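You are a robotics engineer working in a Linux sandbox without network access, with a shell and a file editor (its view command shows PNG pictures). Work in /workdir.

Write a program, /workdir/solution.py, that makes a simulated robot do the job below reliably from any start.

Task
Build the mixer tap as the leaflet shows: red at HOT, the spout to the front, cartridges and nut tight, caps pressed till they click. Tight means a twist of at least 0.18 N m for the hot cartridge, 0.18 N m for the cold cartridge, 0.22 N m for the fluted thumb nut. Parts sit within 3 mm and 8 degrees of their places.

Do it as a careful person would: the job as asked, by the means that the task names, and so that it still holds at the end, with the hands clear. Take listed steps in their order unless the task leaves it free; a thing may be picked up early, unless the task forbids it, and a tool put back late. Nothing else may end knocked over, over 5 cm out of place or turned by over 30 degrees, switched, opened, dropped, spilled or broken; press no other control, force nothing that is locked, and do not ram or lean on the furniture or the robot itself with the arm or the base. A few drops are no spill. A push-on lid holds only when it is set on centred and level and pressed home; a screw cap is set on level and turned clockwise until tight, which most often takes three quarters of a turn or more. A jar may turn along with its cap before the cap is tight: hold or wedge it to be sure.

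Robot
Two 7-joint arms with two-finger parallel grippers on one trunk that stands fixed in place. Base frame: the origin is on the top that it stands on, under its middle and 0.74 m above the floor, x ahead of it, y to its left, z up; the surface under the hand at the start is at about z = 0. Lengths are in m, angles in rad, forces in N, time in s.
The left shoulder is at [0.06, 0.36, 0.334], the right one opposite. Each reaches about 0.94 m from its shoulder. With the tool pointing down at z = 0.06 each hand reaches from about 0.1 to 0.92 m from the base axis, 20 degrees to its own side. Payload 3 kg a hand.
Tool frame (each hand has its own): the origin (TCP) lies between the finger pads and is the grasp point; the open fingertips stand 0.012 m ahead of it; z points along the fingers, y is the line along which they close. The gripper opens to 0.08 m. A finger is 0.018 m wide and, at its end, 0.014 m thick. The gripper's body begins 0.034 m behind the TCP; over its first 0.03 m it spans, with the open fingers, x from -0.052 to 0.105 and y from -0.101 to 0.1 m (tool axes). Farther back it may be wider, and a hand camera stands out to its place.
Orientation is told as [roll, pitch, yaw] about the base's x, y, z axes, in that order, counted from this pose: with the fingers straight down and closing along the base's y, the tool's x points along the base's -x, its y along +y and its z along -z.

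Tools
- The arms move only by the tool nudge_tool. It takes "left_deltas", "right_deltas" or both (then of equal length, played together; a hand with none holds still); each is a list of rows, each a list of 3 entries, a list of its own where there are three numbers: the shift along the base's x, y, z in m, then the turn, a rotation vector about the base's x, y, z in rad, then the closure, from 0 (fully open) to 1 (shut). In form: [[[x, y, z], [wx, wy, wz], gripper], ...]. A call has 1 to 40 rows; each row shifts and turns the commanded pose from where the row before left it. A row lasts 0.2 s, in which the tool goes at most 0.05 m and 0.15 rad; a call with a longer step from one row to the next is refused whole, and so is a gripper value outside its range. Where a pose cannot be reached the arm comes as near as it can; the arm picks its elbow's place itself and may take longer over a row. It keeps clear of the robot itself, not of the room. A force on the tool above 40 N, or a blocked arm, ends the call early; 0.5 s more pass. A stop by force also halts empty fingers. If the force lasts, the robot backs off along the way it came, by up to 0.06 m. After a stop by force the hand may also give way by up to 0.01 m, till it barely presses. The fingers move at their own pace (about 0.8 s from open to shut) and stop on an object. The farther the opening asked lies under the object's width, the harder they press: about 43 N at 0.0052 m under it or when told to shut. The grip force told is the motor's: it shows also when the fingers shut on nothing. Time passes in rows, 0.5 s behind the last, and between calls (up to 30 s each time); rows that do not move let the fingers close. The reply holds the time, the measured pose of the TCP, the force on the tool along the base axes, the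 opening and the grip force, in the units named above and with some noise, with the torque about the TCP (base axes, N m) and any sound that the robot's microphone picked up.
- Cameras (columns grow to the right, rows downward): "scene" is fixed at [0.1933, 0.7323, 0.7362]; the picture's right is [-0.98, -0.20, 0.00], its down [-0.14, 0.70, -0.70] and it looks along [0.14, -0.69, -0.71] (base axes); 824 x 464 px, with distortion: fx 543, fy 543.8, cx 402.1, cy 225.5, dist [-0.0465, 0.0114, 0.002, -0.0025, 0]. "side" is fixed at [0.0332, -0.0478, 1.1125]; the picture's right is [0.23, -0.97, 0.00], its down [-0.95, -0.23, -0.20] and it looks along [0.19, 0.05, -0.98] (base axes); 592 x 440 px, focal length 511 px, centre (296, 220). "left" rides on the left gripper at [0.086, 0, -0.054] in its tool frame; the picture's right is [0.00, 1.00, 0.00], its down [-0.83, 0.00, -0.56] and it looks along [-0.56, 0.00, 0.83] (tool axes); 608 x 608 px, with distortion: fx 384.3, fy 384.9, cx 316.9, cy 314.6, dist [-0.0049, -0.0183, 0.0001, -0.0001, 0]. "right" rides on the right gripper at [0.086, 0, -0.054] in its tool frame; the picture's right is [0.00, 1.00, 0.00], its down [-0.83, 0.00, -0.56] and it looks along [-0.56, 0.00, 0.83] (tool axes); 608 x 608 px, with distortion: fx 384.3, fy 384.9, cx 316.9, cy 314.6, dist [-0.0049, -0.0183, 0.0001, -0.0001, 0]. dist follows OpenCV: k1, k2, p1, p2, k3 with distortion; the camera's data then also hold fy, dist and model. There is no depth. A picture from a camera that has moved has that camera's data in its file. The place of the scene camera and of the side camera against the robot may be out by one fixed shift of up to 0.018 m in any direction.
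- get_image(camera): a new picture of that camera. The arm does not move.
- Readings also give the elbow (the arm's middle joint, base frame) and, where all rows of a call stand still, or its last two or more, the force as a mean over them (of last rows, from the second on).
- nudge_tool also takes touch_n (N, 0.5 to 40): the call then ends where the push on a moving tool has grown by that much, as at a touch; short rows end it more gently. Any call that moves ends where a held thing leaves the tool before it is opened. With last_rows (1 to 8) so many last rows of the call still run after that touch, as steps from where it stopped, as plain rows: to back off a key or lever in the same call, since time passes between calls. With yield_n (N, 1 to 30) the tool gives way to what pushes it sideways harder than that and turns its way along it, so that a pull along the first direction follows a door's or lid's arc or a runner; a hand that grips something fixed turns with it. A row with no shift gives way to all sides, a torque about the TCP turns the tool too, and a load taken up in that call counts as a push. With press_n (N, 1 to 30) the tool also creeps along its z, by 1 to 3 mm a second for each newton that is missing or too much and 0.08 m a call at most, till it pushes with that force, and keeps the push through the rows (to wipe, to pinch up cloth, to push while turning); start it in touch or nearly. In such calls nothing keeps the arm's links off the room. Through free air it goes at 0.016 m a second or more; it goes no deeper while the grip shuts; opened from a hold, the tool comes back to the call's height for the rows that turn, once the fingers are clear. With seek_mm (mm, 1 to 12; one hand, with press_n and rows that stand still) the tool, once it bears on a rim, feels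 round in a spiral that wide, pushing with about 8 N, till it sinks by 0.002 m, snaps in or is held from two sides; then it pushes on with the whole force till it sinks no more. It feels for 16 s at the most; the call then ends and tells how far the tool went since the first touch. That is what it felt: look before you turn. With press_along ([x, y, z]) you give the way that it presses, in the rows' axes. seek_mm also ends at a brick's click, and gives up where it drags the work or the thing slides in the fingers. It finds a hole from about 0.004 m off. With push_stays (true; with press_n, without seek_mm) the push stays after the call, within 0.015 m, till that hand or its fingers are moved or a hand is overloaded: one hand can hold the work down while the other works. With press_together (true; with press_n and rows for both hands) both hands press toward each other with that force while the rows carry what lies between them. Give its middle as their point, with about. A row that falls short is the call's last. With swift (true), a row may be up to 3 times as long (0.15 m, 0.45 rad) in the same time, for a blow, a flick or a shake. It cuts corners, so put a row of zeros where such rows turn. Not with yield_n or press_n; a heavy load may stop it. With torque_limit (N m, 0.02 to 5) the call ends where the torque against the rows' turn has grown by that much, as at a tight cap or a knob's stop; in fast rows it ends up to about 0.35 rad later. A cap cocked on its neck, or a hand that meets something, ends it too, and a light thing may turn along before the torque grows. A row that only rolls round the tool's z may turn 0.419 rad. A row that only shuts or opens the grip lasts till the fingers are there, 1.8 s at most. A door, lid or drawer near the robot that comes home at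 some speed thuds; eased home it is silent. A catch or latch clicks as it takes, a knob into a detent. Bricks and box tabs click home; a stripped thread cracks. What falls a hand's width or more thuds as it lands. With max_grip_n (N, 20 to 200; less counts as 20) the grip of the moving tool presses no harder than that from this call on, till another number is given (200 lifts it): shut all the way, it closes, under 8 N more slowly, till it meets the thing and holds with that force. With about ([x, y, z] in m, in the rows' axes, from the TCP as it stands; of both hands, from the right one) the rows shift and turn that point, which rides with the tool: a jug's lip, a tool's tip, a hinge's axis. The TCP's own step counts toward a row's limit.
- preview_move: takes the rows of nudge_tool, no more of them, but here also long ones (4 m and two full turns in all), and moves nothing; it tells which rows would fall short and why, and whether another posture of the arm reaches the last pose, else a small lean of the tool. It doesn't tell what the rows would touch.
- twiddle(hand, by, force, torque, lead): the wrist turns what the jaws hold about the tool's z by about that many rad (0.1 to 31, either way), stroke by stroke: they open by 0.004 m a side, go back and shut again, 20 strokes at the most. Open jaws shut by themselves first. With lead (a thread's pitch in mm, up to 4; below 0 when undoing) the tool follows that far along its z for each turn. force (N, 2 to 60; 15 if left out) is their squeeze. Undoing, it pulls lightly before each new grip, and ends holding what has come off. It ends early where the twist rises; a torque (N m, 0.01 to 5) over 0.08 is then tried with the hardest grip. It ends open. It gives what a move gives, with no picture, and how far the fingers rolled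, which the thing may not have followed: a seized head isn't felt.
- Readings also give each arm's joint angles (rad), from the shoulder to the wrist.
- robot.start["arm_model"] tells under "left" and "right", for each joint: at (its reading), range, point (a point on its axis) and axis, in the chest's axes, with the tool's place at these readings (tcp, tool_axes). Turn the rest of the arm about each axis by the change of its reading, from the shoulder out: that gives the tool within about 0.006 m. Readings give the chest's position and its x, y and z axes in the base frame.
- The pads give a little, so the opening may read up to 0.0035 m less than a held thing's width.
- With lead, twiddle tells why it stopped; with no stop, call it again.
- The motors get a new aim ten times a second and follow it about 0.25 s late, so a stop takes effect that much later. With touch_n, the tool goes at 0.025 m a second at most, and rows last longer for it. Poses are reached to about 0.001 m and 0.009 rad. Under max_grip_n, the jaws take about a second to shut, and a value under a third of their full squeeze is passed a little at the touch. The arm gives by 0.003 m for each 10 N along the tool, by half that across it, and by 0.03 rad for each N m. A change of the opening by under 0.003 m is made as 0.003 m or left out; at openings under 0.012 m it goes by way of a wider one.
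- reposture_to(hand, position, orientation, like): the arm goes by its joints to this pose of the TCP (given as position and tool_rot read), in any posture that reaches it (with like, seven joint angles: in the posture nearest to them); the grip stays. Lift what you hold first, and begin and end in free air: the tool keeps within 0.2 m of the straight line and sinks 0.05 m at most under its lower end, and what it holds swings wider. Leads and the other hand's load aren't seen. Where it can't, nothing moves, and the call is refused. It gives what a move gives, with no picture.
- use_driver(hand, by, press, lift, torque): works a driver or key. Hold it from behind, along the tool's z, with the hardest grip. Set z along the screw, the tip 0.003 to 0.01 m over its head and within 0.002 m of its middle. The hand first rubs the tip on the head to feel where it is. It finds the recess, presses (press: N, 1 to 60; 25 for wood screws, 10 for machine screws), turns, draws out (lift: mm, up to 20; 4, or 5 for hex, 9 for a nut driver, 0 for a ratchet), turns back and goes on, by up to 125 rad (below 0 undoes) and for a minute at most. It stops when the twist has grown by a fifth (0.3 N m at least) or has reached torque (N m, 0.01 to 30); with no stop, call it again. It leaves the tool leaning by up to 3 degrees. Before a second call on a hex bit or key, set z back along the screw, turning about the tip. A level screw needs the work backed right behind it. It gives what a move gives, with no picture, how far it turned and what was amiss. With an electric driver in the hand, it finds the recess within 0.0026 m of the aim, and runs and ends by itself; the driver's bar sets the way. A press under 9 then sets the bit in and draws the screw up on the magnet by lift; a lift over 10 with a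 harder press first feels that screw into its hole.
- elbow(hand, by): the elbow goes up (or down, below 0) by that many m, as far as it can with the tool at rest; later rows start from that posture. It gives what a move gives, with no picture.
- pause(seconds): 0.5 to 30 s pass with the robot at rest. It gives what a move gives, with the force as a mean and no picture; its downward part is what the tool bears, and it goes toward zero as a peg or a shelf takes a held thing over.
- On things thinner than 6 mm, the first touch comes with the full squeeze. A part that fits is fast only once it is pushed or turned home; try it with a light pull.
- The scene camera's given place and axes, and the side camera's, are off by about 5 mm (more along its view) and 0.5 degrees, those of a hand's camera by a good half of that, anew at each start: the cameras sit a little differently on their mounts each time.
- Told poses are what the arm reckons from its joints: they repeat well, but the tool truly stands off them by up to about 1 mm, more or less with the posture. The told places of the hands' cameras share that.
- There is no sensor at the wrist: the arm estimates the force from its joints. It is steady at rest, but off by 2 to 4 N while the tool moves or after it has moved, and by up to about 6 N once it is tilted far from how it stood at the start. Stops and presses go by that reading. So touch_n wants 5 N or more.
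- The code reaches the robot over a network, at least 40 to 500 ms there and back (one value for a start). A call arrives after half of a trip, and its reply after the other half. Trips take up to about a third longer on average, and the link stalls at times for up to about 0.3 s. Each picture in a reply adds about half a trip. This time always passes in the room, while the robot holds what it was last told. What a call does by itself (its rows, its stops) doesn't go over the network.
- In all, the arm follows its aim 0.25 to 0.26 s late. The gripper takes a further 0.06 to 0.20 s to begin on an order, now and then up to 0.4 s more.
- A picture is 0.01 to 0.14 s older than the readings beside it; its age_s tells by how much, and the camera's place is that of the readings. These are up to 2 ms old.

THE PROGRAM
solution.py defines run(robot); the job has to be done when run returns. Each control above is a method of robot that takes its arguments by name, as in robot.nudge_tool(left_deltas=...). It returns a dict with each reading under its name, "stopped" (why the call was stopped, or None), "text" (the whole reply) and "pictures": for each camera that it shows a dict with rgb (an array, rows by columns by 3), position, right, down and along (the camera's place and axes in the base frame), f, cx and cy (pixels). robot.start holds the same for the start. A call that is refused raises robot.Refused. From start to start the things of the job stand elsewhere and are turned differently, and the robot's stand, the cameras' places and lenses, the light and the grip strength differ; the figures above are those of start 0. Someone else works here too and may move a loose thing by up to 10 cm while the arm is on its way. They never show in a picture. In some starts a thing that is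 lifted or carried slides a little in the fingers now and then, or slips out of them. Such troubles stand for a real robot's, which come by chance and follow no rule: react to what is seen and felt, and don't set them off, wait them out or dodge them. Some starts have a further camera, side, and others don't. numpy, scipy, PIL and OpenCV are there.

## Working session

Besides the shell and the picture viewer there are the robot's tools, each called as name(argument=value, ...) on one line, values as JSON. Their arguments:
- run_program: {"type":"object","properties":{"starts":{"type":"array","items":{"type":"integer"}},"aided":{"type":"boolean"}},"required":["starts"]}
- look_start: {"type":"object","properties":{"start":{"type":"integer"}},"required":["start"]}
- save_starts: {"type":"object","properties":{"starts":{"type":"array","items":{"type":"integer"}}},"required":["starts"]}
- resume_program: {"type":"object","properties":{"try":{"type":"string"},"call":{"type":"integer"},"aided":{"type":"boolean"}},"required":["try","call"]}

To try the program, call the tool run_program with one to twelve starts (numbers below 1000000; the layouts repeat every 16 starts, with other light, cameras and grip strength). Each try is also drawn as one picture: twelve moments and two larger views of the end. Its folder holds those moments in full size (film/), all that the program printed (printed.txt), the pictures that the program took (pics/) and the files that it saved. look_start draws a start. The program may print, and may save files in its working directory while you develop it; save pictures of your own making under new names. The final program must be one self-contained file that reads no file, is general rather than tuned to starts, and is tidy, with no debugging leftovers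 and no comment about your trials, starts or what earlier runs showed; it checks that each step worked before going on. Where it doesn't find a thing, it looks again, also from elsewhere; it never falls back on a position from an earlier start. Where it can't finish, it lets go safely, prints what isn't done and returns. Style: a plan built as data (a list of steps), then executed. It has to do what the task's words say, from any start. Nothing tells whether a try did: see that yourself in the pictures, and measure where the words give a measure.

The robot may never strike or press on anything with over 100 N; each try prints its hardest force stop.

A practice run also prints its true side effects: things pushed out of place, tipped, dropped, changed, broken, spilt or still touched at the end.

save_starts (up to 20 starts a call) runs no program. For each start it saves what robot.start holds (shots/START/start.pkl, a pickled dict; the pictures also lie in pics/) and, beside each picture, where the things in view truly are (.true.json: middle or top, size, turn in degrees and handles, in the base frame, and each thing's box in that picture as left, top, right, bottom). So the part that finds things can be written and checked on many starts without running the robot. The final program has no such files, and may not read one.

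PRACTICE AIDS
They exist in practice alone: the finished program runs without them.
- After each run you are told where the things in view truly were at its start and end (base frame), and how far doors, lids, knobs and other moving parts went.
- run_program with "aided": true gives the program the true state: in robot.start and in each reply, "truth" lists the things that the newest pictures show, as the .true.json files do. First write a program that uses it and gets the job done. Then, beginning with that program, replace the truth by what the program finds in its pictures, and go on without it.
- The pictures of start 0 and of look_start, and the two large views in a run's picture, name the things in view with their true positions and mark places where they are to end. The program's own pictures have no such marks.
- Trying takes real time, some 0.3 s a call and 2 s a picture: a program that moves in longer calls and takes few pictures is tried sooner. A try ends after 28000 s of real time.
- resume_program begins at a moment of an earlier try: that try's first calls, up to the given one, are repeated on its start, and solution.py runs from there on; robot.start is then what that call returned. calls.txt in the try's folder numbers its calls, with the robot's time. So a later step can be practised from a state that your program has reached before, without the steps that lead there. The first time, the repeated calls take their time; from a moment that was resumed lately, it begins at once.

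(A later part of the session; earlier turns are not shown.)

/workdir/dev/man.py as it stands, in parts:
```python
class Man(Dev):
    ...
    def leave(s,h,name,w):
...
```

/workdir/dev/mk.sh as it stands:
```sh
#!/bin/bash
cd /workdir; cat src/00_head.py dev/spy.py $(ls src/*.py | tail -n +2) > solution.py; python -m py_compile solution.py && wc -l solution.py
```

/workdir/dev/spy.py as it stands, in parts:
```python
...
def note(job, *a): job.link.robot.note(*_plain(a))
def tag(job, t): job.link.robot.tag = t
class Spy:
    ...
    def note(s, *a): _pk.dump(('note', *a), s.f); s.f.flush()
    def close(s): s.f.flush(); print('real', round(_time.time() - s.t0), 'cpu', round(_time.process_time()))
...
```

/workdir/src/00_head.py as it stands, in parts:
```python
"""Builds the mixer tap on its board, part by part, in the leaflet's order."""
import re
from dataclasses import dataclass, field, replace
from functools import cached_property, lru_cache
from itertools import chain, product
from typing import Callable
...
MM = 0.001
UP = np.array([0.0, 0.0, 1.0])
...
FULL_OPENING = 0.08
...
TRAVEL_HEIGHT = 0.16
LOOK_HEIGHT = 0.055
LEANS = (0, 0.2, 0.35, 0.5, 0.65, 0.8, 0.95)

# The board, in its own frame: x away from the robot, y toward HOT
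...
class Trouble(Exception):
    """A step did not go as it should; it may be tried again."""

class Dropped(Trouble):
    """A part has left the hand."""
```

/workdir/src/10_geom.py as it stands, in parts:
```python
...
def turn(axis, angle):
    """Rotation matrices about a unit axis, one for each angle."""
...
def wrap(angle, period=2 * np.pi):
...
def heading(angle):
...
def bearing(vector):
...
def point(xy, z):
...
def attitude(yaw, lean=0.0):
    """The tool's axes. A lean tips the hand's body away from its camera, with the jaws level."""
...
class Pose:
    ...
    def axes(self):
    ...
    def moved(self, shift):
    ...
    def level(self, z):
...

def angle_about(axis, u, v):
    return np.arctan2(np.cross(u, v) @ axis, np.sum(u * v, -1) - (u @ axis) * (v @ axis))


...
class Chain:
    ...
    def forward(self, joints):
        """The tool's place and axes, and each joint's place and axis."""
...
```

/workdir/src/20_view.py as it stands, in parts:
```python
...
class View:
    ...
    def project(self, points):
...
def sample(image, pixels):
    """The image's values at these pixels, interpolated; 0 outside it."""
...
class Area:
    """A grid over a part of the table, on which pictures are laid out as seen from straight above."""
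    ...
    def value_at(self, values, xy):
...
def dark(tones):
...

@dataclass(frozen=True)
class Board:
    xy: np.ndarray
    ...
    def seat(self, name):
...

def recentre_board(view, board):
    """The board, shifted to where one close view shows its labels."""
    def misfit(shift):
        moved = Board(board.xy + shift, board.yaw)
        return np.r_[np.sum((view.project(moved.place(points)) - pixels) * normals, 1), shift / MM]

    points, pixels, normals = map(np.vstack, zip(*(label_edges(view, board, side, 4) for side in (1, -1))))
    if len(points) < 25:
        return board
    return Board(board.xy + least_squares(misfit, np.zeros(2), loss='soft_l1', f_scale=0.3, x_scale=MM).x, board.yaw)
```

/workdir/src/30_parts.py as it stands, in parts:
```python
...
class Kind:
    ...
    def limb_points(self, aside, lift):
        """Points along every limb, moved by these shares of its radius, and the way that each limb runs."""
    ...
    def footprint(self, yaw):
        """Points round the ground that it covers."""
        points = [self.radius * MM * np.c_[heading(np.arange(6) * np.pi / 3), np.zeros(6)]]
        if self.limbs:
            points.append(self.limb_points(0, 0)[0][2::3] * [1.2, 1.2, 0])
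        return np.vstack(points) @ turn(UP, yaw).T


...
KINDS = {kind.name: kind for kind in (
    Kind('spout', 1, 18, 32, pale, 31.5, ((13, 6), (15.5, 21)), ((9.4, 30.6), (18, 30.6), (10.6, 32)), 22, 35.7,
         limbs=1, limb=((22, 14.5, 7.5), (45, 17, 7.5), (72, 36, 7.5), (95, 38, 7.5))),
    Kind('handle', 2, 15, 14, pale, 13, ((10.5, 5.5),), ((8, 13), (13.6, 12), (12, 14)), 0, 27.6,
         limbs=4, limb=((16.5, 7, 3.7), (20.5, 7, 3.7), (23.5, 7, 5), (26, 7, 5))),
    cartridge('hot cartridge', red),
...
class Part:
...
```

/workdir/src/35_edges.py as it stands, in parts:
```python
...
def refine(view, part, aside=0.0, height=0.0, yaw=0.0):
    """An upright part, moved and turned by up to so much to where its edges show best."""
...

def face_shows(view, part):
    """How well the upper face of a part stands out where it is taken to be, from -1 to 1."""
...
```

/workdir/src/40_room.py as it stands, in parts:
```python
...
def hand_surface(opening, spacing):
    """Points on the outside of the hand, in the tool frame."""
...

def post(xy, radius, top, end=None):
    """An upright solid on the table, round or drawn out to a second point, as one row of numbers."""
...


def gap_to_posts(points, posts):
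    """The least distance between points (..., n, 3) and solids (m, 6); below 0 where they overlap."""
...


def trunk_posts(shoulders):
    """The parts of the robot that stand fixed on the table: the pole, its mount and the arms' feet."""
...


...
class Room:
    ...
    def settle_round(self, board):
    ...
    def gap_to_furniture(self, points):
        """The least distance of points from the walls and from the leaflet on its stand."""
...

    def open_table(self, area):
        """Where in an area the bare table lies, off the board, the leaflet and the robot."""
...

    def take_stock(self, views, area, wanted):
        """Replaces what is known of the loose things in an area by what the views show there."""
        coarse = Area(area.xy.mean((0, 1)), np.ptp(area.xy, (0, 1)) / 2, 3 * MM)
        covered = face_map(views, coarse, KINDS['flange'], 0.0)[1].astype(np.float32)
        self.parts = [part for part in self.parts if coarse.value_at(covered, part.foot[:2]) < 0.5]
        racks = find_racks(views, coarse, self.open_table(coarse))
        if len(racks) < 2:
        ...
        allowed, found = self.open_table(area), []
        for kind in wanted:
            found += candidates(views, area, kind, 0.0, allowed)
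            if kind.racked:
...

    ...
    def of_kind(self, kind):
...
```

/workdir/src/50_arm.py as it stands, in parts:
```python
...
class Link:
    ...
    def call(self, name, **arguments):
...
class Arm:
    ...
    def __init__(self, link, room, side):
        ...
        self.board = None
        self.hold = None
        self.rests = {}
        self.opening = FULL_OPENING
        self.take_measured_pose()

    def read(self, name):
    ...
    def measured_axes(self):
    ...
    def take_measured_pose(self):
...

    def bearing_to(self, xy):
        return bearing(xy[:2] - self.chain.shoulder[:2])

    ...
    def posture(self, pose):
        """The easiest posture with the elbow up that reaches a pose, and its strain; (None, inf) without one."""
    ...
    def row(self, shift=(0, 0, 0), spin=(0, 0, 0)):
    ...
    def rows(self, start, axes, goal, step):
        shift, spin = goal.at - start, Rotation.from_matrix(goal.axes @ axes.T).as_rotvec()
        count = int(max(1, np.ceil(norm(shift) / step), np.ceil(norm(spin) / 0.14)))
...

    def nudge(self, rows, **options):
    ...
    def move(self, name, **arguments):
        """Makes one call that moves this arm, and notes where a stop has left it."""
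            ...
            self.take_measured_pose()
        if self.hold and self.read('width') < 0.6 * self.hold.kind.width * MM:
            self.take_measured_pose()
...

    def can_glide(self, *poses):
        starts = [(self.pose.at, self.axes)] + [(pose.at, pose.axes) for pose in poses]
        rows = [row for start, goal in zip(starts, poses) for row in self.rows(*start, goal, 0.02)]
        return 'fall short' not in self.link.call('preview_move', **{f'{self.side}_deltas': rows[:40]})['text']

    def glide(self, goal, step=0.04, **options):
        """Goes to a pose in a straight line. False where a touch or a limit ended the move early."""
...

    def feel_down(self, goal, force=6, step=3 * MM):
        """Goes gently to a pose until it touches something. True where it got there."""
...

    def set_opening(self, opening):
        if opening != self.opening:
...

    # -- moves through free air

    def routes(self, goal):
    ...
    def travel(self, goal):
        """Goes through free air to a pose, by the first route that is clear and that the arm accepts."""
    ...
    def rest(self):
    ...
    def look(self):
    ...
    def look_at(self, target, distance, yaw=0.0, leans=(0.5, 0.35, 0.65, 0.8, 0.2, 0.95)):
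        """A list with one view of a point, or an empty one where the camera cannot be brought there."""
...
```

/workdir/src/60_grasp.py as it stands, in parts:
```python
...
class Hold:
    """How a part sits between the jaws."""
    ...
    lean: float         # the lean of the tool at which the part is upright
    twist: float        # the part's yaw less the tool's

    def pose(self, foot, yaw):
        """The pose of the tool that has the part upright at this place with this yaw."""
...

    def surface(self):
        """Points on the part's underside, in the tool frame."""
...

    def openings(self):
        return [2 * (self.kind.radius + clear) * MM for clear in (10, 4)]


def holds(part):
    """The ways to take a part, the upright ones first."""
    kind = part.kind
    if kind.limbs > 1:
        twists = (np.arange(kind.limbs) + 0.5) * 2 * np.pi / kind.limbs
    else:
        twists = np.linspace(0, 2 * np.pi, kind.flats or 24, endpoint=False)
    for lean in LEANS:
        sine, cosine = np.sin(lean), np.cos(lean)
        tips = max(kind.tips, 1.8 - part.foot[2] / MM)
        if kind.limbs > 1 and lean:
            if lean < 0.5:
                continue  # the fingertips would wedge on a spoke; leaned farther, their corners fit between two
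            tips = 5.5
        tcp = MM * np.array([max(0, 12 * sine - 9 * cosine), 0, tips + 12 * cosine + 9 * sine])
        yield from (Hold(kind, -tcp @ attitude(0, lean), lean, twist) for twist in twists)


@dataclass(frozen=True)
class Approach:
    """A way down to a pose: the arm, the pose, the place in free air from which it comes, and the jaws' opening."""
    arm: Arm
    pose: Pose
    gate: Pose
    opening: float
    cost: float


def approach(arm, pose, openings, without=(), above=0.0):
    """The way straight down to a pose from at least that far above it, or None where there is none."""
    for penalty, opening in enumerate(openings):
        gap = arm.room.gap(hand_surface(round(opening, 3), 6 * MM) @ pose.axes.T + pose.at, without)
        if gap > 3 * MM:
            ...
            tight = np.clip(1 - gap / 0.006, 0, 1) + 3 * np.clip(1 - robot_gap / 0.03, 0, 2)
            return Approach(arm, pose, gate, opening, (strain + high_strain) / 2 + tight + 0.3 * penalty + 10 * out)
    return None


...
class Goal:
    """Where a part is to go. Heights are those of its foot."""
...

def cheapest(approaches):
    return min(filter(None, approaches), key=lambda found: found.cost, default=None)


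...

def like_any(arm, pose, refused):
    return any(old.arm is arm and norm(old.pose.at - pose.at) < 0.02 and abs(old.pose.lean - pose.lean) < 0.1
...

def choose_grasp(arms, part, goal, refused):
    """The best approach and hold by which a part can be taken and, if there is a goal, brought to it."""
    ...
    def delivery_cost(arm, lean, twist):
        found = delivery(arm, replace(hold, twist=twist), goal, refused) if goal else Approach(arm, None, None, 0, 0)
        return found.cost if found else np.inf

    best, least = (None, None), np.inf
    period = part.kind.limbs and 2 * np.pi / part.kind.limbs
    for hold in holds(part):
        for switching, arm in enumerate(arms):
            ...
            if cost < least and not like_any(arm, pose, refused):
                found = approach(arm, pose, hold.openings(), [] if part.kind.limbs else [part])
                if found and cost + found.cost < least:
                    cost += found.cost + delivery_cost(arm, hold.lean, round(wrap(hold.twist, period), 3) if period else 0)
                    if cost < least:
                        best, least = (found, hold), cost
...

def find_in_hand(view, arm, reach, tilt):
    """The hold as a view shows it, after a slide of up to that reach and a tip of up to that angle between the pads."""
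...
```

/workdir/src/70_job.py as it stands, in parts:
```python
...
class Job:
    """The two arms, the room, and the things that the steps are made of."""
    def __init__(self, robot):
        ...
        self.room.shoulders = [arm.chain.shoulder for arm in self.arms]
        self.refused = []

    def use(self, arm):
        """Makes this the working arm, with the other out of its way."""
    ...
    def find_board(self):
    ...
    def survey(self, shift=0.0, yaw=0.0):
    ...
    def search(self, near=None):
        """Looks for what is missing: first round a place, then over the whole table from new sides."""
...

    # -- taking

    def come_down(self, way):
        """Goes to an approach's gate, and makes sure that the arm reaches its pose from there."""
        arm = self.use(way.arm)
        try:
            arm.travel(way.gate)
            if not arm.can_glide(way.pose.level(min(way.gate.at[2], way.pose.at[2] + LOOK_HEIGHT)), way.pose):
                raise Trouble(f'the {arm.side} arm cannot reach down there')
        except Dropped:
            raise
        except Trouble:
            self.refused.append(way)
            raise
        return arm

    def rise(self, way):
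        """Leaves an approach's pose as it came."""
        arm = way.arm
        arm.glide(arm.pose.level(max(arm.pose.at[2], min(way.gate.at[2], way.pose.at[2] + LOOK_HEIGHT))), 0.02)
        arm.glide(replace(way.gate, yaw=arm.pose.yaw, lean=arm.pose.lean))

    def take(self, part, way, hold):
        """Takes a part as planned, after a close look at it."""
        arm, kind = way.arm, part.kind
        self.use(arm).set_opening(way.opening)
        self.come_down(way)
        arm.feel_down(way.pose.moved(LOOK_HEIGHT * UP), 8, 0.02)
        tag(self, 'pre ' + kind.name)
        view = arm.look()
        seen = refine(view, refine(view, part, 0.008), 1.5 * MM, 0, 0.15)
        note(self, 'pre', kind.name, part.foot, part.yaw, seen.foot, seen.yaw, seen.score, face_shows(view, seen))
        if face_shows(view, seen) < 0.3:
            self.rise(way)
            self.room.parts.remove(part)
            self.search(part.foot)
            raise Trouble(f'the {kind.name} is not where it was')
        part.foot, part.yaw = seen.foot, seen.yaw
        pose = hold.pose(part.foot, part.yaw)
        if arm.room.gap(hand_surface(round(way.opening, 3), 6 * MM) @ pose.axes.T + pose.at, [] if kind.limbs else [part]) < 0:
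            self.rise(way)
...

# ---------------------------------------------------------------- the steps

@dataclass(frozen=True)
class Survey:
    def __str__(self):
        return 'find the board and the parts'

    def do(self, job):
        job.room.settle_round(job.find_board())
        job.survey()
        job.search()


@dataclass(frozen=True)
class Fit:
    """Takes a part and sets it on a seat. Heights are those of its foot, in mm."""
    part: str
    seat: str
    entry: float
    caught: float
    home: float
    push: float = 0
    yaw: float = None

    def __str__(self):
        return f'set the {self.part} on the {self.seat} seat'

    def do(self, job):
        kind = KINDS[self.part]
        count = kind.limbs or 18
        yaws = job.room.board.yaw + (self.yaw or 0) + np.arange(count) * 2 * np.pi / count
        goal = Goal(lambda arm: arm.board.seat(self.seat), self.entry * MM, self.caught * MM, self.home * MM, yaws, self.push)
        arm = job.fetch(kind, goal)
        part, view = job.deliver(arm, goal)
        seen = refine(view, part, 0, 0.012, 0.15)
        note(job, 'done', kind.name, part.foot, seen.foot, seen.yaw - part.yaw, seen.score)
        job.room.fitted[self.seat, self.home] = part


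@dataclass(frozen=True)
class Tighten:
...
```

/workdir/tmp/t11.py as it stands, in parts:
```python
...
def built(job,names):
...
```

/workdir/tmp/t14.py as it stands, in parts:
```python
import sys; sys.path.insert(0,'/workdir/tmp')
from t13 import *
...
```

```bash
cd /workdir && mkdir -p tmp/v029 && cp src/* tmp/v029/ && python - <<'E'
def sub(f,a,b,n=1):
    s=open(f).read(); assert s.count(a)>=1,(f,a); open(f,'w').write(s.replace(a,b,n))
def cut(f,a,b=None,new=''):
    s=open(f).read(); i=s.index(a); j=s.index(b,i) if b else len(s); open(f,'w').write(s[:i]+new+s[j:])
sub('src/00_head.py','''class Dropped(Trouble):
    """A part has left the hand."""
''','''class Dropped(Trouble):
    """A part has left the hand."""


class Unseated(Trouble):
    """The part that the step before has set on a seat has to be set there anew."""
''')
sub('src/00_head.py',"import re\n","import re\nfrom collections import Counter\n")
cut('src/20_view.py','def recentre_board')
cut('src/60_grasp.py','def find_in_hand')
# room
cut('src/40_room.py','def gap_to_posts','def trunk_posts','''def offsets_from_posts(points, posts):
    """How far points (..., n, 3) lie beside and above each of some solids (m, 6)."""
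    posts = np.reshape(posts, (-1, 6))
    way = posts[:, 2:4] - posts[:, :2]
    dx, dy = points[..., :1] - posts[:, 0], points[..., 1:2] - posts[:, 1]
    share = np.clip((dx * way[:, 0] + dy * way[:, 1]) / (np.sum(way ** 2, 1) + 1e-12), 0, 1)
    return np.hypot(dx - share * way[:, 0], dy - share * way[:, 1]) - posts[:, 4], points[..., 2:] - posts[:, 5]


def gap_to_posts(points, posts):
    """The least distance between points and solids; below 0 where they overlap."""
    aside, above = offsets_from_posts(points, posts)
    return np.where((aside > 0) & (above > 0), np.hypot(aside, above), np.maximum(aside, above)).min((-1, -2), initial=1)


''')
sub('src/40_room.py','''    def open_table(self, area):''','''    def heights_over(self, points, margin):
        """For sets of points (k, n, 3), how far each set is above the table and the things within a margin of it."""
        posts = np.array(self.posts())
        near = offsets_from_posts(points.mean(1), posts)[0] < 0.18
        offsets = (offsets_from_posts(some, posts[which]) for some, which in zip(points, near))
        return np.minimum([above[aside < margin].min(initial=1) for aside, above in offsets], points[..., 2].min(1))

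    def open_table(self, area):''')
sub('src/40_room.py','''        """Replaces what is known of the loose things in an area by what the views show there."""''','''        """Adds the wanted parts that the views show in an area, and finds the racks there anew."""''')
sub('src/40_room.py','''        self.parts = [part for part in self.parts if coarse.value_at(covered, part.foot[:2]) < 0.5]
''','')
sub('src/40_room.py','''        for kind in wanted:
''','''        for kind in (kind for kind in wanted if len(self.of_kind(kind)) < wanted[kind]):
''')
sub('src/30_parts.py','''        points = [self.radius * MM * np.c_[heading(np.arange(6) * np.pi / 3), np.zeros(6)]]
        if self.limbs:
            points.append(self.limb_points(0, 0)[0][2::3] * [1.2, 1.2, 0])
''','''        points = [np.zeros(3), self.radius * MM * np.c_[heading(np.arange(10) * np.pi / 5), np.zeros(10)]]
        if self.limbs:
            points.append(self.limb_points(0, 0)[0][2::3] * [1.2, 1.2, 0])
''')
sub('src/35_edges.py','''def face_shows''','''def seal_sits(view, part):
    """Whether the brass ring of a seat shows all round, with black rubber round it."""
    ring = np.c_[heading(np.arange(24) * np.pi / 12), np.zeros(24)]
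    tones = sample(view.tones, view.project(part.foot + MM * (np.multiply.outer([8, 9, 10, 11, 13.5], ring) + 4.2 * UP)))
    return (tones[:4, :, 0] - tones[:4, :, 2]).max(0).min() > 0.12 and np.median(-dark(tones[4])) < 0.92


def face_shows''')
# arm
A='src/50_arm.py'
sub(A,"        self.hold = None\n","        self.hold = None\n        self.way = None\n")
cut(A,"    def can_glide","    def glide",'''    def can_glide(self, *poses):
        starts = [(self.pose.at, self.axes)] + [(pose.at, pose.axes) for pose in poses]
        rows = [self.row(*difference(*start, goal)) for start, goal in zip(starts, poses)]
        return 'fall short' not in self.link.call('preview_move', **{f'{self.side}_deltas': rows})['text']

''')
sub(A,"shift, spin = goal.at - start, Rotation.from_matrix(goal.axes @ axes.T).as_rotvec()","shift, spin = difference(start, axes, goal)")
sub('src/10_geom.py',"def angle_about",'''def difference(at, axes, goal):
    """The shift and the turn that lead from a place and axes to a pose."""
    return goal.at - at, Rotation.from_matrix(goal.axes @ axes.T).as_rotvec()


def angle_about''')
cut(A,"    def feel_down","    def set_opening",'''    def feel(self, goal, force=6, step=3 * MM):
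        """Goes gently to a pose until it meets that force. True where it got there."""
        return self.glide(goal, step, touch_n=force)

''')
sub(A,"    # -- moves through free air\n",'''    def leave(self):
        """Goes up into free air, by the way that it came down if it is still on it."""
        way, self.way = self.way, None
        if way:
            self.glide(self.pose.level(max(self.pose.at[2], min(way.gate.at[2], way.pose.at[2] + LOOK_HEIGHT))), 0.02)
            self.glide(replace(way.gate, yaw=self.pose.yaw, lean=self.pose.lean))
        elif self.pose.at[2] < TRAVEL_HEIGHT - 2 * MM:
            self.glide(self.pose.level(TRAVEL_HEIGHT), 0.02)

    # -- carrying

    def low_ways(self, goal):
        """Chains of poses to over a goal, each only as high as the hand and its load need; the lowest first."""
        here, line, spin = self.pose, (goal.at - self.pose.at)[:2], wrap(goal.yaw - self.pose.yaw)
        surface = np.vstack([hand_surface(round(float(self.read('width')), 2), 0.013), self.hold.surface()])
        ways = []
        for bow, spin in product((0, -0.06, 0.06, -0.13, 0.13), (spin, spin - 2 * np.pi * np.sign(spin))):
            shares = np.linspace(0, 1, int(np.clip(max((norm(line) + abs(bow)) / 0.015, abs(spin) / 0.12), 6, 36)))
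            xy = here.at[:2] + np.outer(shares, line) + np.outer(np.sin(np.pi * shares ** 1.5), bow * heading(bearing(line) + np.pi / 2))
            yaws, leans = here.yaw + shares * spin, here.lean + shares * (goal.lean - here.lean)
            points = surface @ attitude(yaws, leans).swapaxes(1, 2) + np.c_[xy, 0 * shares][:, None]
            needed = maximum_filter(CARRY_GAP - self.room.heights_over(points, CARRY_GAP), 3)
            covered = np.r_[0, np.cumsum(norm(np.diff(xy, axis=0), axis=1))] + 0.05 * abs(spin) * shares
            z = np.max(needed - 2 * abs(covered - covered[:, None]), 1)
            z[0], z[-1] = max(z[0], here.at[2]), max(z[-1], goal.at[2])
            ways.append((z.mean() * covered[-1], [Pose(*entry) for entry in zip(np.c_[xy, z], yaws, leans)]))
        return [poses for _, poses in sorted(ways, key=lambda way: way[0])]

    def can_follow(self, poses):
        """Whether the arm can follow a chain of poses with ease, clear of the robot and the furniture."""
        postures, strains = zip(*(self.posture(poses[i]) for i in np.linspace(0, len(poses) - 1, 9).astype(int)))
        if max(strains) > min(6, max(2, strains[0] + 0.7, strains[-1] + 0.7)):
            return False
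        postures = np.array(postures)
        if abs(np.diff(postures, axis=0)).max() > 1.3:
            return False
        between = np.linspace(postures[:-1], postures[1:], 4, axis=1).reshape(-1, 7)
        hands = np.array([hand_surface(0.06, 0.022) @ pose.axes.T + pose.at for pose in poses])
        return all(gap.min() > min(0.015, gap[0] - MM, gap[-1] - MM)
                   for gap in (self.gaps(between)[1], self.room.gap_to_furniture(hands)))

    def carry(self, *goals):
        """Carries the load slowly and low to a pose, from which the arm reaches the further ones. False without a move."""
        for poses in islice(filter(self.can_follow, self.low_ways(goals[0])), 3):
            if self.can_glide(*poses, *goals):
                starts = [(self.pose.at, self.axes)] + [(pose.at, pose.axes) for pose in poses]
                rows = [row for start, pose in zip(starts, poses + [goals[0]]) for row in self.rows(*start, pose, 0.02)]
                self.way = None
                for first in range(0, len(rows), 40):
                    reply = self.nudge(rows[first:first + 40])
                    if reply['stopped'] or 'out of reach' in reply['text']:
                        self.take_measured_pose()
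                        raise Trouble(f'the {self.side} arm was stopped on its way')
                self.pose, self.axes = goals[0], goals[0].axes
                return True
        return False

    # -- moves through free air
''')
sub('src/00_head.py',"LOOK_HEIGHT = 0.055\n","LOOK_HEIGHT = 0.055\nCARRY_GAP = 0.012\n")
sub('src/00_head.py',"import chain, product","import chain, islice, product")
# grasp
G='src/60_grasp.py'
sub(G,"""    twist: float        # the part's yaw less the tool's
""","""    twist: float        # the part's yaw less the tool's
    loose: bool = False  # by its spokes, however they come to lie: only good for putting it aside
""")
cut(G,"    def openings","@dataclass(frozen=True)\nclass Approach",'''    def openings(self):
        return [0.078, 0.07] if self.loose else [2 * (self.kind.radius + clear) * MM for clear in (10, 4)]

    def fits(self, width):
        """Whether the jaws are as far apart as they should be in this hold."""
        return -3 < width / MM - self.kind.width < (35 if self.loose else 3)


def holds(part, loose):
    """The ways to take a part, the upright ones first."""
    kind = part.kind
    loose, between_spokes = kind.limbs > 1 and loose, kind.limbs > 1 and not loose
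    count = kind.limbs if between_spokes else kind.flats or 24
    for lean in LEANS:
        sine, cosine = np.sin(lean), np.cos(lean)
        tips = max(kind.tips, 1.8 - part.foot[2] / MM)
        if between_spokes and lean:
            if lean < 0.5:
                continue  # the fingertips would wedge on a spoke; leaned farther, their corners fit between two
            tips = 5.5
        tcp = MM * np.array([max(0, 12 * sine - 9 * cosine), 0, tips + 12 * cosine + 9 * sine])
        for twist in (np.arange(count) + 0.5 * between_spokes) * 2 * np.pi / count:
            yield Hold(kind, -tcp @ attitude(0, lean), lean, twist, loose)


''')
sub(G,"""    opening: float
    cost: float
""","""    opening: float
    joints: np.ndarray
    cost: float
""")
sub(G,"return Approach(arm, pose, gate, opening, (strain + high_strain) / 2 + tight + 0.3 * penalty + 10 * out)","return Approach(arm, pose, gate, opening, joints, (strain + high_strain) / 2 + tight + 0.3 * penalty + 10 * out)")
cut(G,"def cheapest","def like_any",'''def cheapest(approaches, extra):
    """The approach with the least cost, with an extra cost added to each; or None."""
    return min(filter(None, approaches), key=lambda way: way.cost + extra(way), default=None)


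def delivery(arm, hold, goal, refused):
    """The best way to bring a held part to its goal, as low as the hand can go; or None."""
    for z in np.linspace(goal.home, goal.caught - 0.7 * MM, 4):
        poses = [hold.pose(goal.foot(arm, z), yaw) for yaw in goal.yaws]
        best = cheapest((approach(arm, pose, hold.openings()[1:], above=goal.entry + 0.025 - z)
                         for pose in poses if not like_any(arm, pose, refused)),
                        lambda way: 0.1 * abs(way.joints[6] - arm.read('joint angles')[6]))
        if best:
            return replace(best, cost=best.cost + 0.3 * (z - goal.home) / (goal.caught - goal.home))
    return None


''')
sub(G,"""        found = delivery(arm, replace(hold, twist=twist), goal, refused) if goal else Approach(arm, None, None, 0, 0)
        return found.cost if found else np.inf
""","""        found = delivery(arm, replace(hold, twist=twist), goal, refused)
        return found.cost if found else np.inf
""")
sub(G,"for hold in holds(part):","for hold in holds(part, loose=goal is None):")
sub(G,"""                    cost += found.cost + delivery_cost(arm, hold.lean, round(wrap(hold.twist, period), 3) if period else 0)
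""","""                    twist = round(wrap(hold.twist, period), 3) if period else 0
                    cost += found.cost + (delivery_cost(arm, hold.lean, twist) if goal else 0)
""")
E
sed -i 's/feel_down/feel/g' src/*.py
python - <<'E'
s=open('/workdir/src/70_job.py').read()
head=s[:s.index("    # -- taking")]
open('/workdir/src/70_job.py','w').write(head+'''    # -- taking

    def come_down(self, way):
        """Goes to an approach's gate, and makes sure that the arm reaches its pose from there."""
        arm = self.use(way.arm)
        self.refused.append(way)
        arm.travel(way.gate)
        if not arm.can_glide(way.pose.level(min(way.gate.at[2], way.pose.at[2] + LOOK_HEIGHT)), way.pose):
            raise Trouble(f'the {arm.side} arm cannot reach down there')
        self.refused.pop()
        arm.way = way

    def lose(self, part, why):
        """Forgets where a part was taken to be, so that it is looked for again."""
        self.room.parts.remove(part)
        self.lost_near = part.foot
        raise Trouble(why)

    def take(self, part, way, hold):
        """Closes the jaws on a part as planned, after a close look at it."""
        arm, kind = way.arm, part.kind
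        self.use(arm).set_opening(way.opening)
        self.come_down(way)
        arm.feel(way.pose.moved(LOOK_HEIGHT * UP), 8, 0.02)
        tag(self, 'pre ' + kind.name)
        view = arm.look()
        seen = refine(view, refine(view, part, 0.008), 1.5 * MM, 0, 0.15)
        note(self, 'pre', kind.name, part.foot, part.yaw, seen.foot, seen.yaw, seen.score, face_shows(view, seen))
        if face_shows(view, seen) < 0.3:
            self.room.mirages.append(part)
            self.lose(part, f'the {kind.name} is not where it was')
        part.foot, part.yaw = seen.foot, seen.yaw
        pose = hold.pose(part.foot, part.yaw)
        if self.room.gap(hand_at(pose, way.opening), hold.ignores(part)) < 0:
            raise Trouble(f'the {kind.name} lies otherwise than it seemed')
        self.refused.append(way)
        arm.glide(pose.moved(0.03 * UP + max(0, kind.height * MM - pose.at[2] + part.foot[2]) * UP * 0.5), 0.02)
        if not self.reach(arm, pose):
            self.lose(part, f'the hand met something on its way down to the {kind.name}')
        arm.set_opening((kind.width - kind.squash) * MM if kind.squash else 0.0)
        if not hold.fits(arm.read('width')) or arm.read('grip_force') < 1.5:
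            arm.set_opening(way.opening)
            self.lose(part, f'the jaws did not close on the {kind.name} as they should')
        self.refused.pop()
        self.room.parts.remove(part)
        arm.hold = replace(hold, foot=(part.foot - arm.read('position')) @ arm.measured_axes() * [1, 0, 1])
        return arm

    @staticmethod
    def reach(arm, pose):
        """Goes gently down to a pose. False where something stops the hand above it."""
        return any(arm.feel(pose, step=step) or arm.read('position')[2] < pose.at[2] + 2 * MM for step in (4 * MM, 2 * MM))

    # -- setting down

    def deliver(self, arm, goal):
        """Sets the held part at its goal and lets go. Returns the part as it then stands."""
        hold, name = arm.hold, arm.hold.kind.name
        way = delivery(arm, hold, goal, self.refused)
        if way is None:
            raise Trouble(f'the {arm.side} hand cannot bring the {name} to its place')
        low = hold.foot_at(way.pose.at, way.pose.axes)[2]
        over = way.pose.moved((goal.entry + 6 * MM - low) * UP)
        tag(self, 'carry ' + name)
        if not arm.carry(over, way.pose):
            note(self, 'high', name)
            arm.leave()
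            self.come_down(way)
            arm.glide(over, 0.02)
        arm.way = way
        tag(self, 'insert ' + name)
        self.insert(arm, way.pose, goal)
        height = arm.foot_height()
        note(self, 'in', name, height, low)
        if height > goal.caught and arm.feel(arm.pose.moved(5 * MM * UP), 8, MM):
            raise Trouble(f'the {name} did not go onto its place')
        arm.hold = None
        arm.set_opening(way.opening)
        arm.glide(arm.pose.level(max(way.pose.at[2] + 0.04, goal.entry + 0.03)), 0.02)
        return Part(hold.kind, goal.foot(arm, goal.home), way.pose.yaw + hold.twist)

    @staticmethod
    def insert(arm, pose, goal):
        """Lowers the held part to a pose, and feels for the way where it catches on a rim."""
        low = arm.hold.foot_at(pose.at, pose.axes)[2]
        arm.feel(pose.moved(-0.5 * MM * UP), step=2 * MM)
        if goal.push:
            arm.feel(pose.moved(-4.5 * MM * UP), goal.push, 1.5 * MM)
        elif arm.foot_height() > low + 2 * MM:
            arm.feel(pose.moved(-0.5 * MM * UP), 9, 1.5 * MM)
        if arm.foot_height() > min(goal.caught, low + 3 * MM) and goal.entry > goal.home and not arm.hold.kind.squash:
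            arm.nudge([arm.row()] * 3, press_n=10, seek_mm=4, press_along=[0, 0, -1])
            arm.take_measured_pose()
            if arm.foot_height() > low + MM:
                arm.feel(arm.pose.moved((low - arm.foot_height()) * UP), max(9, goal.push), 1.5 * MM)

    def put_aside(self, arm):
        """Stands the held part on the bare table, where it is easy to take again, and looks at it there."""
        kind, room = arm.hold.kind, self.room
        area = Area([0.36, room.board.xy[1]], (0.24, 0.54), 0.03)
        feet = area.points(0.0)[room.open_table(area)].astype(float)
        own, other = (norm(feet[:, :2] - one.chain.shoulder[:2], axis=1) for one in (arm, arm.other))
        feet = feet[(own > 0.3) & (own < 0.7) & (other > 0.25)]
        free = np.minimum(gap_to_posts(feet[:, None], room.posts()), room.gap_to_furniture(feet[:, None]) - 0.02)
        handy = np.minimum(free, 0.11) - 0.1 * norm(feet - arm.pose.level(0).at, axis=1)
        for foot in feet[np.argsort(-handy)[:40]]:
            yaws = [yaw for yaw in np.arange(18) * np.pi / 9 if room.gap(foot + kind.footprint(yaw)) > 0.02]
            goal = Goal(lambda _: foot[:2], 0.0, 6 * MM, 0.0, yaws)
            if delivery(arm, arm.hold, goal, self.refused):
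                self.deliver(arm, goal)
                arm.leave()
                self.search(foot)
                return
        raise Trouble('there is no free place on the table')

    def make_room(self, part):
        """Puts aside the neighbour that keeps the hands from a part."""
        def hinders(other):
            self.room.parts.remove(other)
            way, _ = choose_grasp(self.arms, part, None, self.refused)
            self.room.parts.append(other)
            return way is not None

        gaps = {other: gap_to_posts(part.foot[None], other.posts()) for other in self.room.parts if other is not part}
        near = sorted((other for other in gaps if gaps[other] < 0.13), key=gaps.get)
        for other in chain(filter(hinders, near), near):
            way, hold = choose_grasp(self.arms, other, None, self.refused)
            if way:
                return self.put_aside(self.take(other, way, hold))
        self.refused.clear()
        raise Trouble(f'no hand can get at the {part.kind.name}')

    def fetch(self, kind, goal):
        """The arm that holds a part of this kind so that it can bring it to the goal."""
        for _ in range(4):
            if not self.room.of_kind(kind):
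                self.room.mirages.clear()
                self.search()
            parts = sorted(self.room.of_kind(kind), key=lambda part: norm(part.foot[:2] - goal.spot(self.arms[0])))
            if not parts:
                raise Trouble(f'no {kind.name} is to be seen')
            for wanted, part in product((goal, None), parts):
                way, hold = choose_grasp(self.arms, part, wanted, self.refused)
                if way:
                    note(self, 'plan', kind.name, way.arm.side, way.pose, way.opening, way.cost, wanted is None)
                    arm = self.take(part, way, hold)
                    if wanted:
                        return arm
                    self.put_aside(arm)
                    break
            else:
                self.make_room(parts[0])
        raise Trouble(f'no hand can bring the {kind.name} to its place')

    # -- working on the tap

    def topmost(self):
        return list(self.room.fitted.values())[-1]

    def unseat(self, why):
        """Counts the part that was fitted last as loose again, where it stands."""
        self.room.parts.append(self.room.fitted.popitem()[1])
        raise Unseated(why)

    def stand_over(self, spot, yaws, opening, around, extra=lambda way: 0):
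        """Brings a hand, fingers straight down, to over a spot (as its arm finds it) where it works on some parts."""
        ways = [approach(arm, Pose(spot(arm), yaw), [opening], around) for arm in self.arms for yaw in yaws]
        way = cheapest((way for way in ways if way and not like_any(way.arm, way.pose, self.refused)),
                       lambda way: extra(way) + 0.3 * (way.arm is not self.arms[0]))
        if way is None:
            self.refused.clear()
            raise Trouble('no hand reaches the place')
        self.use(way.arm).set_opening(opening)
        self.come_down(way)
        return way

    def stack(self, seat):
        return [part for (where, _), part in self.room.fitted.items() if where == seat]

    # -- after a trouble

    def recover(self):
        """Brings the working hand up empty, with what it held put aside, and looks for what was lost."""
        arm = self.arms[0]
        if arm.hold and not arm.still_holds():
            arm.hold, self.lost_near = None, arm.pose.at
        if arm.hold:
            self.put_aside(arm)
        arm.leave()
        if self.lost_near is not None:
            near, self.lost_near = self.lost_near, None
            self.search(near)

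    def finish(self):
        """Lets go of what is still held, on whatever is under it, and takes the hands away."""
        for arm in self.arms:
            with suppress(Trouble):
                if arm.hold and arm.still_holds():
                    arm.feel(arm.pose.moved(-arm.foot_height() * UP), step=5 * MM)
                    opening, arm.hold = arm.hold.openings()[1], None
                    arm.set_opening(opening)
            arm.hold = None
            with suppress(Trouble):
                arm.leave()
                arm.rest()


''')
open('/workdir/src/75_steps.py','w').write('''# ---------------------------------------------------------------- the steps

@dataclass(frozen=True)
class Survey:
    def __str__(self):
        return 'find the board and the parts'

    def do(self, job):
        job.room.settle_round(job.find_board())
        job.survey()
        job.search()


@dataclass(frozen=True)
class Fit:
    """Takes a part and sets it on a seat. Heights are those of its foot, in mm."""
    part: str
    seat: str
    entry: float
    caught: float
    home: float
    push: float = 0
    yaw: float = 0
    check: Callable = None

    def __str__(self):
        return f'set the {self.part} on the {self.seat} seat'

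    def do(self, job):
        kind = KINDS[self.part]
        count = kind.limbs or 18
        yaws = job.room.board.yaw + self.yaw + np.arange(count) * 2 * np.pi / count
        goal = Goal(lambda arm: arm.board.seat(self.seat), self.entry * MM, self.caught * MM, self.home * MM, yaws, self.push)
        arm = job.fetch(kind, goal)
        part = job.deliver(arm, goal)
        tag(job, 'done ' + kind.name)
        view = arm.look()
        arm.leave()
        note(job, 'done', kind.name, part.foot, part.yaw)
        if self.check and not self.check(view, part):
            job.room.parts.append(part)
            raise Trouble(f'the {kind.name} does not sit as it should')
        job.room.fitted[self.seat, self.home] = part


@dataclass(frozen=True)
class Tighten:
    """Screws the topmost part of a seat down until it is tight."""
    seat: str
    grip: float     # the height of the grasp point over the part's foot
    home: float
    pitch: float
    torque: float

    def __str__(self):
        return f'tighten the part on the {self.seat} seat'

    @staticmethod
    def awkwardness(way):
        """The cost of a folded elbow, and of a wrist that has too little room for half a turn."""
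        kinematics = way.arm.chain
        clockwise = -np.sign(kinematics.forward(way.joints)[3][6, 2])
        off_centre = way.joints[6] + clockwise * np.pi / 2 - (kinematics.low[6] + kinematics.high[6]) / 2
        return 5 * max(0, way.joints[3] - 2.6) + abs(off_centre)

    def turn_on(self, job, part):
        """Turns the part on by some strokes. True where the twist rose to the torque."""
        count = part.kind.flats or 12
        way = job.stand_over(lambda arm: point(arm.board.seat(self.seat), part.foot[2] + self.grip * MM),
                             part.yaw + np.arange(count) * 2 * np.pi / count, (2 * part.kind.radius + 12) * MM,
                             job.stack(self.seat), self.awkwardness)
        arm = way.arm
        tag(job, 'tighten')
        job.refused.append(way)
        arm.glide(way.pose.moved(0.03 * UP), 0.02)
        if not job.reach(arm, way.pose):
            raise Trouble(f'the hand does not come down round the {part.kind.name}')
        reply = arm.move('twiddle', hand=arm.side, by=3 * np.pi, force=20, torque=self.torque, lead=self.pitch)
        arm.take_measured_pose()
        arm.opening = float(arm.read('width'))
        rolled = float(re.search(r'fingers rolled: (\\S+)', reply['text'])[1])
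        part.foot[2] = max(self.home * MM, part.foot[2] - rolled / (2 * np.pi) * self.pitch * MM)
        note(job, 'twiddle', part.kind.name, rolled, part.foot[2], reply['stopped'])
        if arm.opening < way.opening - 5 * MM:
            arm.set_opening(way.opening)
        if 'passed its limit' in reply['text']:
            raise Trouble(f'the hand was stopped while turning the {part.kind.name}')
        job.refused.pop()
        arm.leave()
        return 'rose to the torque' in reply['text']

    def do(self, job):
        part, was_tight = job.topmost(), False
        for _ in range(12):
            tight = self.turn_on(job, part)
            if tight and (was_tight or part.foot[2] < (self.home + 0.8) * MM):
                part.foot[2] = self.home * MM
                return
            was_tight = tight
        job.unseat(f'the {part.kind.name} does not come tight')


@dataclass(frozen=True)
class Press:
    """Presses the topmost part of a seat home with the fingertips."""
    seat: str
    opening: float
    home: float
    slack: float    # how far over its home it may end
    click: bool = False

    def __str__(self):
        return f'press the part on the {self.seat} seat home'

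    def do(self, job):
        part = job.topmost()
        reach = (part.kind.height + 12) * MM
        way = job.stand_over(lambda arm: point(arm.board.seat(self.seat), self.home * MM + reach),
                             job.room.board.yaw + np.arange(8) * np.pi / 4, self.opening * MM, job.stack(self.seat))
        arm = way.arm
        tag(job, 'press ' + part.kind.name)
        arm.glide(way.pose.moved(0.02 * UP), 0.02)
        job.link.sounds.clear()
        arm.feel(way.pose, step=2 * MM)
        for force in (27, 36):
            arm.feel(way.pose.moved(-0.014 * UP), force, 0.7 * MM)
            over = arm.read('position')[2] - way.pose.at[2]
            clicked = self.click and any('snap' in sound or 'click' in sound for sound in job.link.sounds)
            note(job, 'press', part.kind.name, self.home * MM + over, list(job.link.sounds), force)
            home = clicked or (abs(over) < self.slack * MM and (force > 30 or not self.click))
            arm.glide(way.pose.moved((over + 2 * MM) * UP), 0.01)
            if home:
                break
        arm.leave()
        if not home:
            job.unseat(f'the {part.kind.name} does not go home')
        part.foot[2] = self.home * MM


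@dataclass(frozen=True)
class Swivel:
    """Turns the spout on its post until it points to the front, or by some degrees to the left of it."""
    offset: float
    slack: float

    def __str__(self):
        return 'turn the spout to the front'

    def do(self, job):
        spout = next(part for part in job.stack('middle') if part.kind.name == 'spout')
        wanted = job.room.board.yaw + np.pi + np.radians(self.offset)
        tube = point(0.084 * heading(wanted), spout.foot[2] + 0.042)
        for _ in range(4):
            arm = job.arms[0]
            tag(job, 'spout')
            views = arm.look_at(spout.foot + tube * [0.7, 0.7, 0.4], 0.2, 0, (0.6, 0.45, 0.75, 0.3))
            if not views:
                job.use(arm.other)
                continue
            seen = replace(spout, foot=point(arm.board.seat('middle'), spout.foot[2]), yaw=wanted)
            spout.yaw = refine(views[0], seen, yaw=0.5).yaw
            note(job, 'swivel', np.degrees(spout.yaw - wanted), self.offset)
            if abs(spout.yaw - wanted) < np.radians(self.slack):
                return
            way = job.stand_over(lambda arm: point(arm.board.seat('middle'), 0) + tube, [wanted, wanted + np.pi],
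                                 FULL_OPENING, [spout])
            way.arm.glide(way.pose.moved(0.03 * UP), 0.02)
            if not job.reach(way.arm, way.pose):
                raise Trouble('the hand does not come down round the spout')
            for opening in (0.0, 0.03):
                way.arm.set_opening(opening)
            way.arm.leave()
        raise Trouble('the spout does not turn to the front')


''')
open('/workdir/src/80_plan.py','w').write('''# ---------------------------------------------------------------- the plan

SIDES = ('hot', 'cold')
PLAN = [
    Survey(),
    *(Fit('flange', seat, entry=50.4, caught=29, home=24) for seat in SIDES),
    *(Fit('seal', seat, entry=50.4, caught=48.8, home=46, check=seal_sits) for seat in SIDES),
    *(step for seat in SIDES for step in (
        Fit(f'{seat} cartridge', seat, entry=51, caught=48.5, home=45),
        Tighten(seat, grip=27, home=41, pitch=1.5, torque=0.32))),
    *(Fit('bell', seat, entry=97.7, caught=39, home=34) for seat in SIDES),
    *(Fit('bush', seat, entry=97.7, caught=84, home=77) for seat in SIDES),
    *(step for seat in SIDES for step in (
        Fit('handle', seat, entry=97.7, caught=94, home=85, push=14),
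        Press(seat, opening=13, home=77.4, slack=1))),
    *(step for seat, colour in zip(SIDES, ('red', 'blue')) for step in (
        Fit(f'{colour} cap', seat, entry=97.7, caught=95, home=93, push=10),
        Press(seat, opening=0, home=91.7, slack=0.6, click=True))),
    Fit('slip ring', 'middle', entry=93.6, caught=72, home=40),
    Fit('spout', 'middle', entry=93.6, caught=52, home=45, yaw=np.pi + np.radians(5)),
    Fit('slip ring', 'middle', entry=93.6, caught=81.5, home=77),
    Swivel(offset=5, slack=2),  # tightening the nut drags the spout back by about as much
    Fit('nut', 'middle', entry=93.6, caught=91.7, home=88.9),
    Tighten('middle', grip=15.5, home=82, pitch=1.25, torque=0.38),
    Swivel(offset=0, slack=4.5)]
TRIES = 5


def run(robot):
    robot = Spy(robot)
    job = Job(robot)
    number, troubles = 0, Counter()
    while number < len(PLAN) and max(troubles.values(), default=0) < TRIES:
        step = PLAN[number]
        note(job, 'step', str(step))
        try:
            job.recover()
            step.do(job)
            job.refused.clear()
            number += 1
        except Trouble as trouble:
            print(f'While trying to {step}: {trouble}.')
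            note(job, 'trouble', str(step), str(trouble))
            troubles[number] += 1
            number -= isinstance(trouble, Unseated)
    job.finish()
    print('Not done from ' + str(PLAN[number]) if number < len(PLAN) else 'The tap is built.')
    robot.close()
''')
def sub(f,a,b,n=1):
    f='/workdir/'+f; s=open(f).read(); assert s.count(a)>=1,(f,a); open(f,'w').write(s.replace(a,b,n))
sub('src/70_job.py',"        self.refused = []\n","        self.refused = []\n        self.lost_near = None\n")
sub('src/00_head.py',"from dataclasses","from contextlib import suppress\nfrom dataclasses")
sub('src/40_room.py',"def post(xy",'''def hand_at(pose, opening):
    return hand_surface(round(opening, 3), 6 * MM) @ pose.axes.T + pose.at


def post(xy''')
sub('src/60_grasp.py',"hand_surface(round(opening, 3), 6 * MM) @ pose.axes.T + pose.at","hand_at(pose, opening)")
sub('src/60_grasp.py',"[] if part.kind.limbs else [part]","hold.ignores(part)")
sub('src/60_grasp.py',"    def surface(self):",'''    def foot_at(self, tcp, axes):
        return tcp + axes @ self.foot

    def ignores(self, part):
        """What the open jaws need not be checked against, since they pass round it."""
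        return [] if self.kind.limbs else [part]

    def surface(self):''')
sub('src/50_arm.py',"    def bearing_to",'''    def still_holds(self):
        return self.read('width') > 0.6 * self.hold.kind.width * MM

    def foot_height(self):
        return self.hold.foot_at(self.read('position'), self.measured_axes())[2]

    def bearing_to''')
sub('src/50_arm.py',"if self.hold and self.read('width') < 0.6 * self.hold.kind.width * MM:","if self.hold and ('left the tool' in reply['text'] or not self.still_holds()):")
E
grep -n "left the tool" -B3 -A5 src/50_arm.py; dev/mk.sh
```

```text
110-        reply = self.link.call(name, **arguments)
111-        if 'now the measured one' in reply['text']:
112-            self.take_measured_pose()
113:        if self.hold and ('left the tool' in reply['text'] or not self.still_holds()):
114-            self.take_measured_pose()
115-            raise Dropped(f'the {self.hold.kind.name} slipped out of the {self.side} hand')
116-        return reply
117-
118-    def can_glide(self, *poses):
1846 solution.py
```

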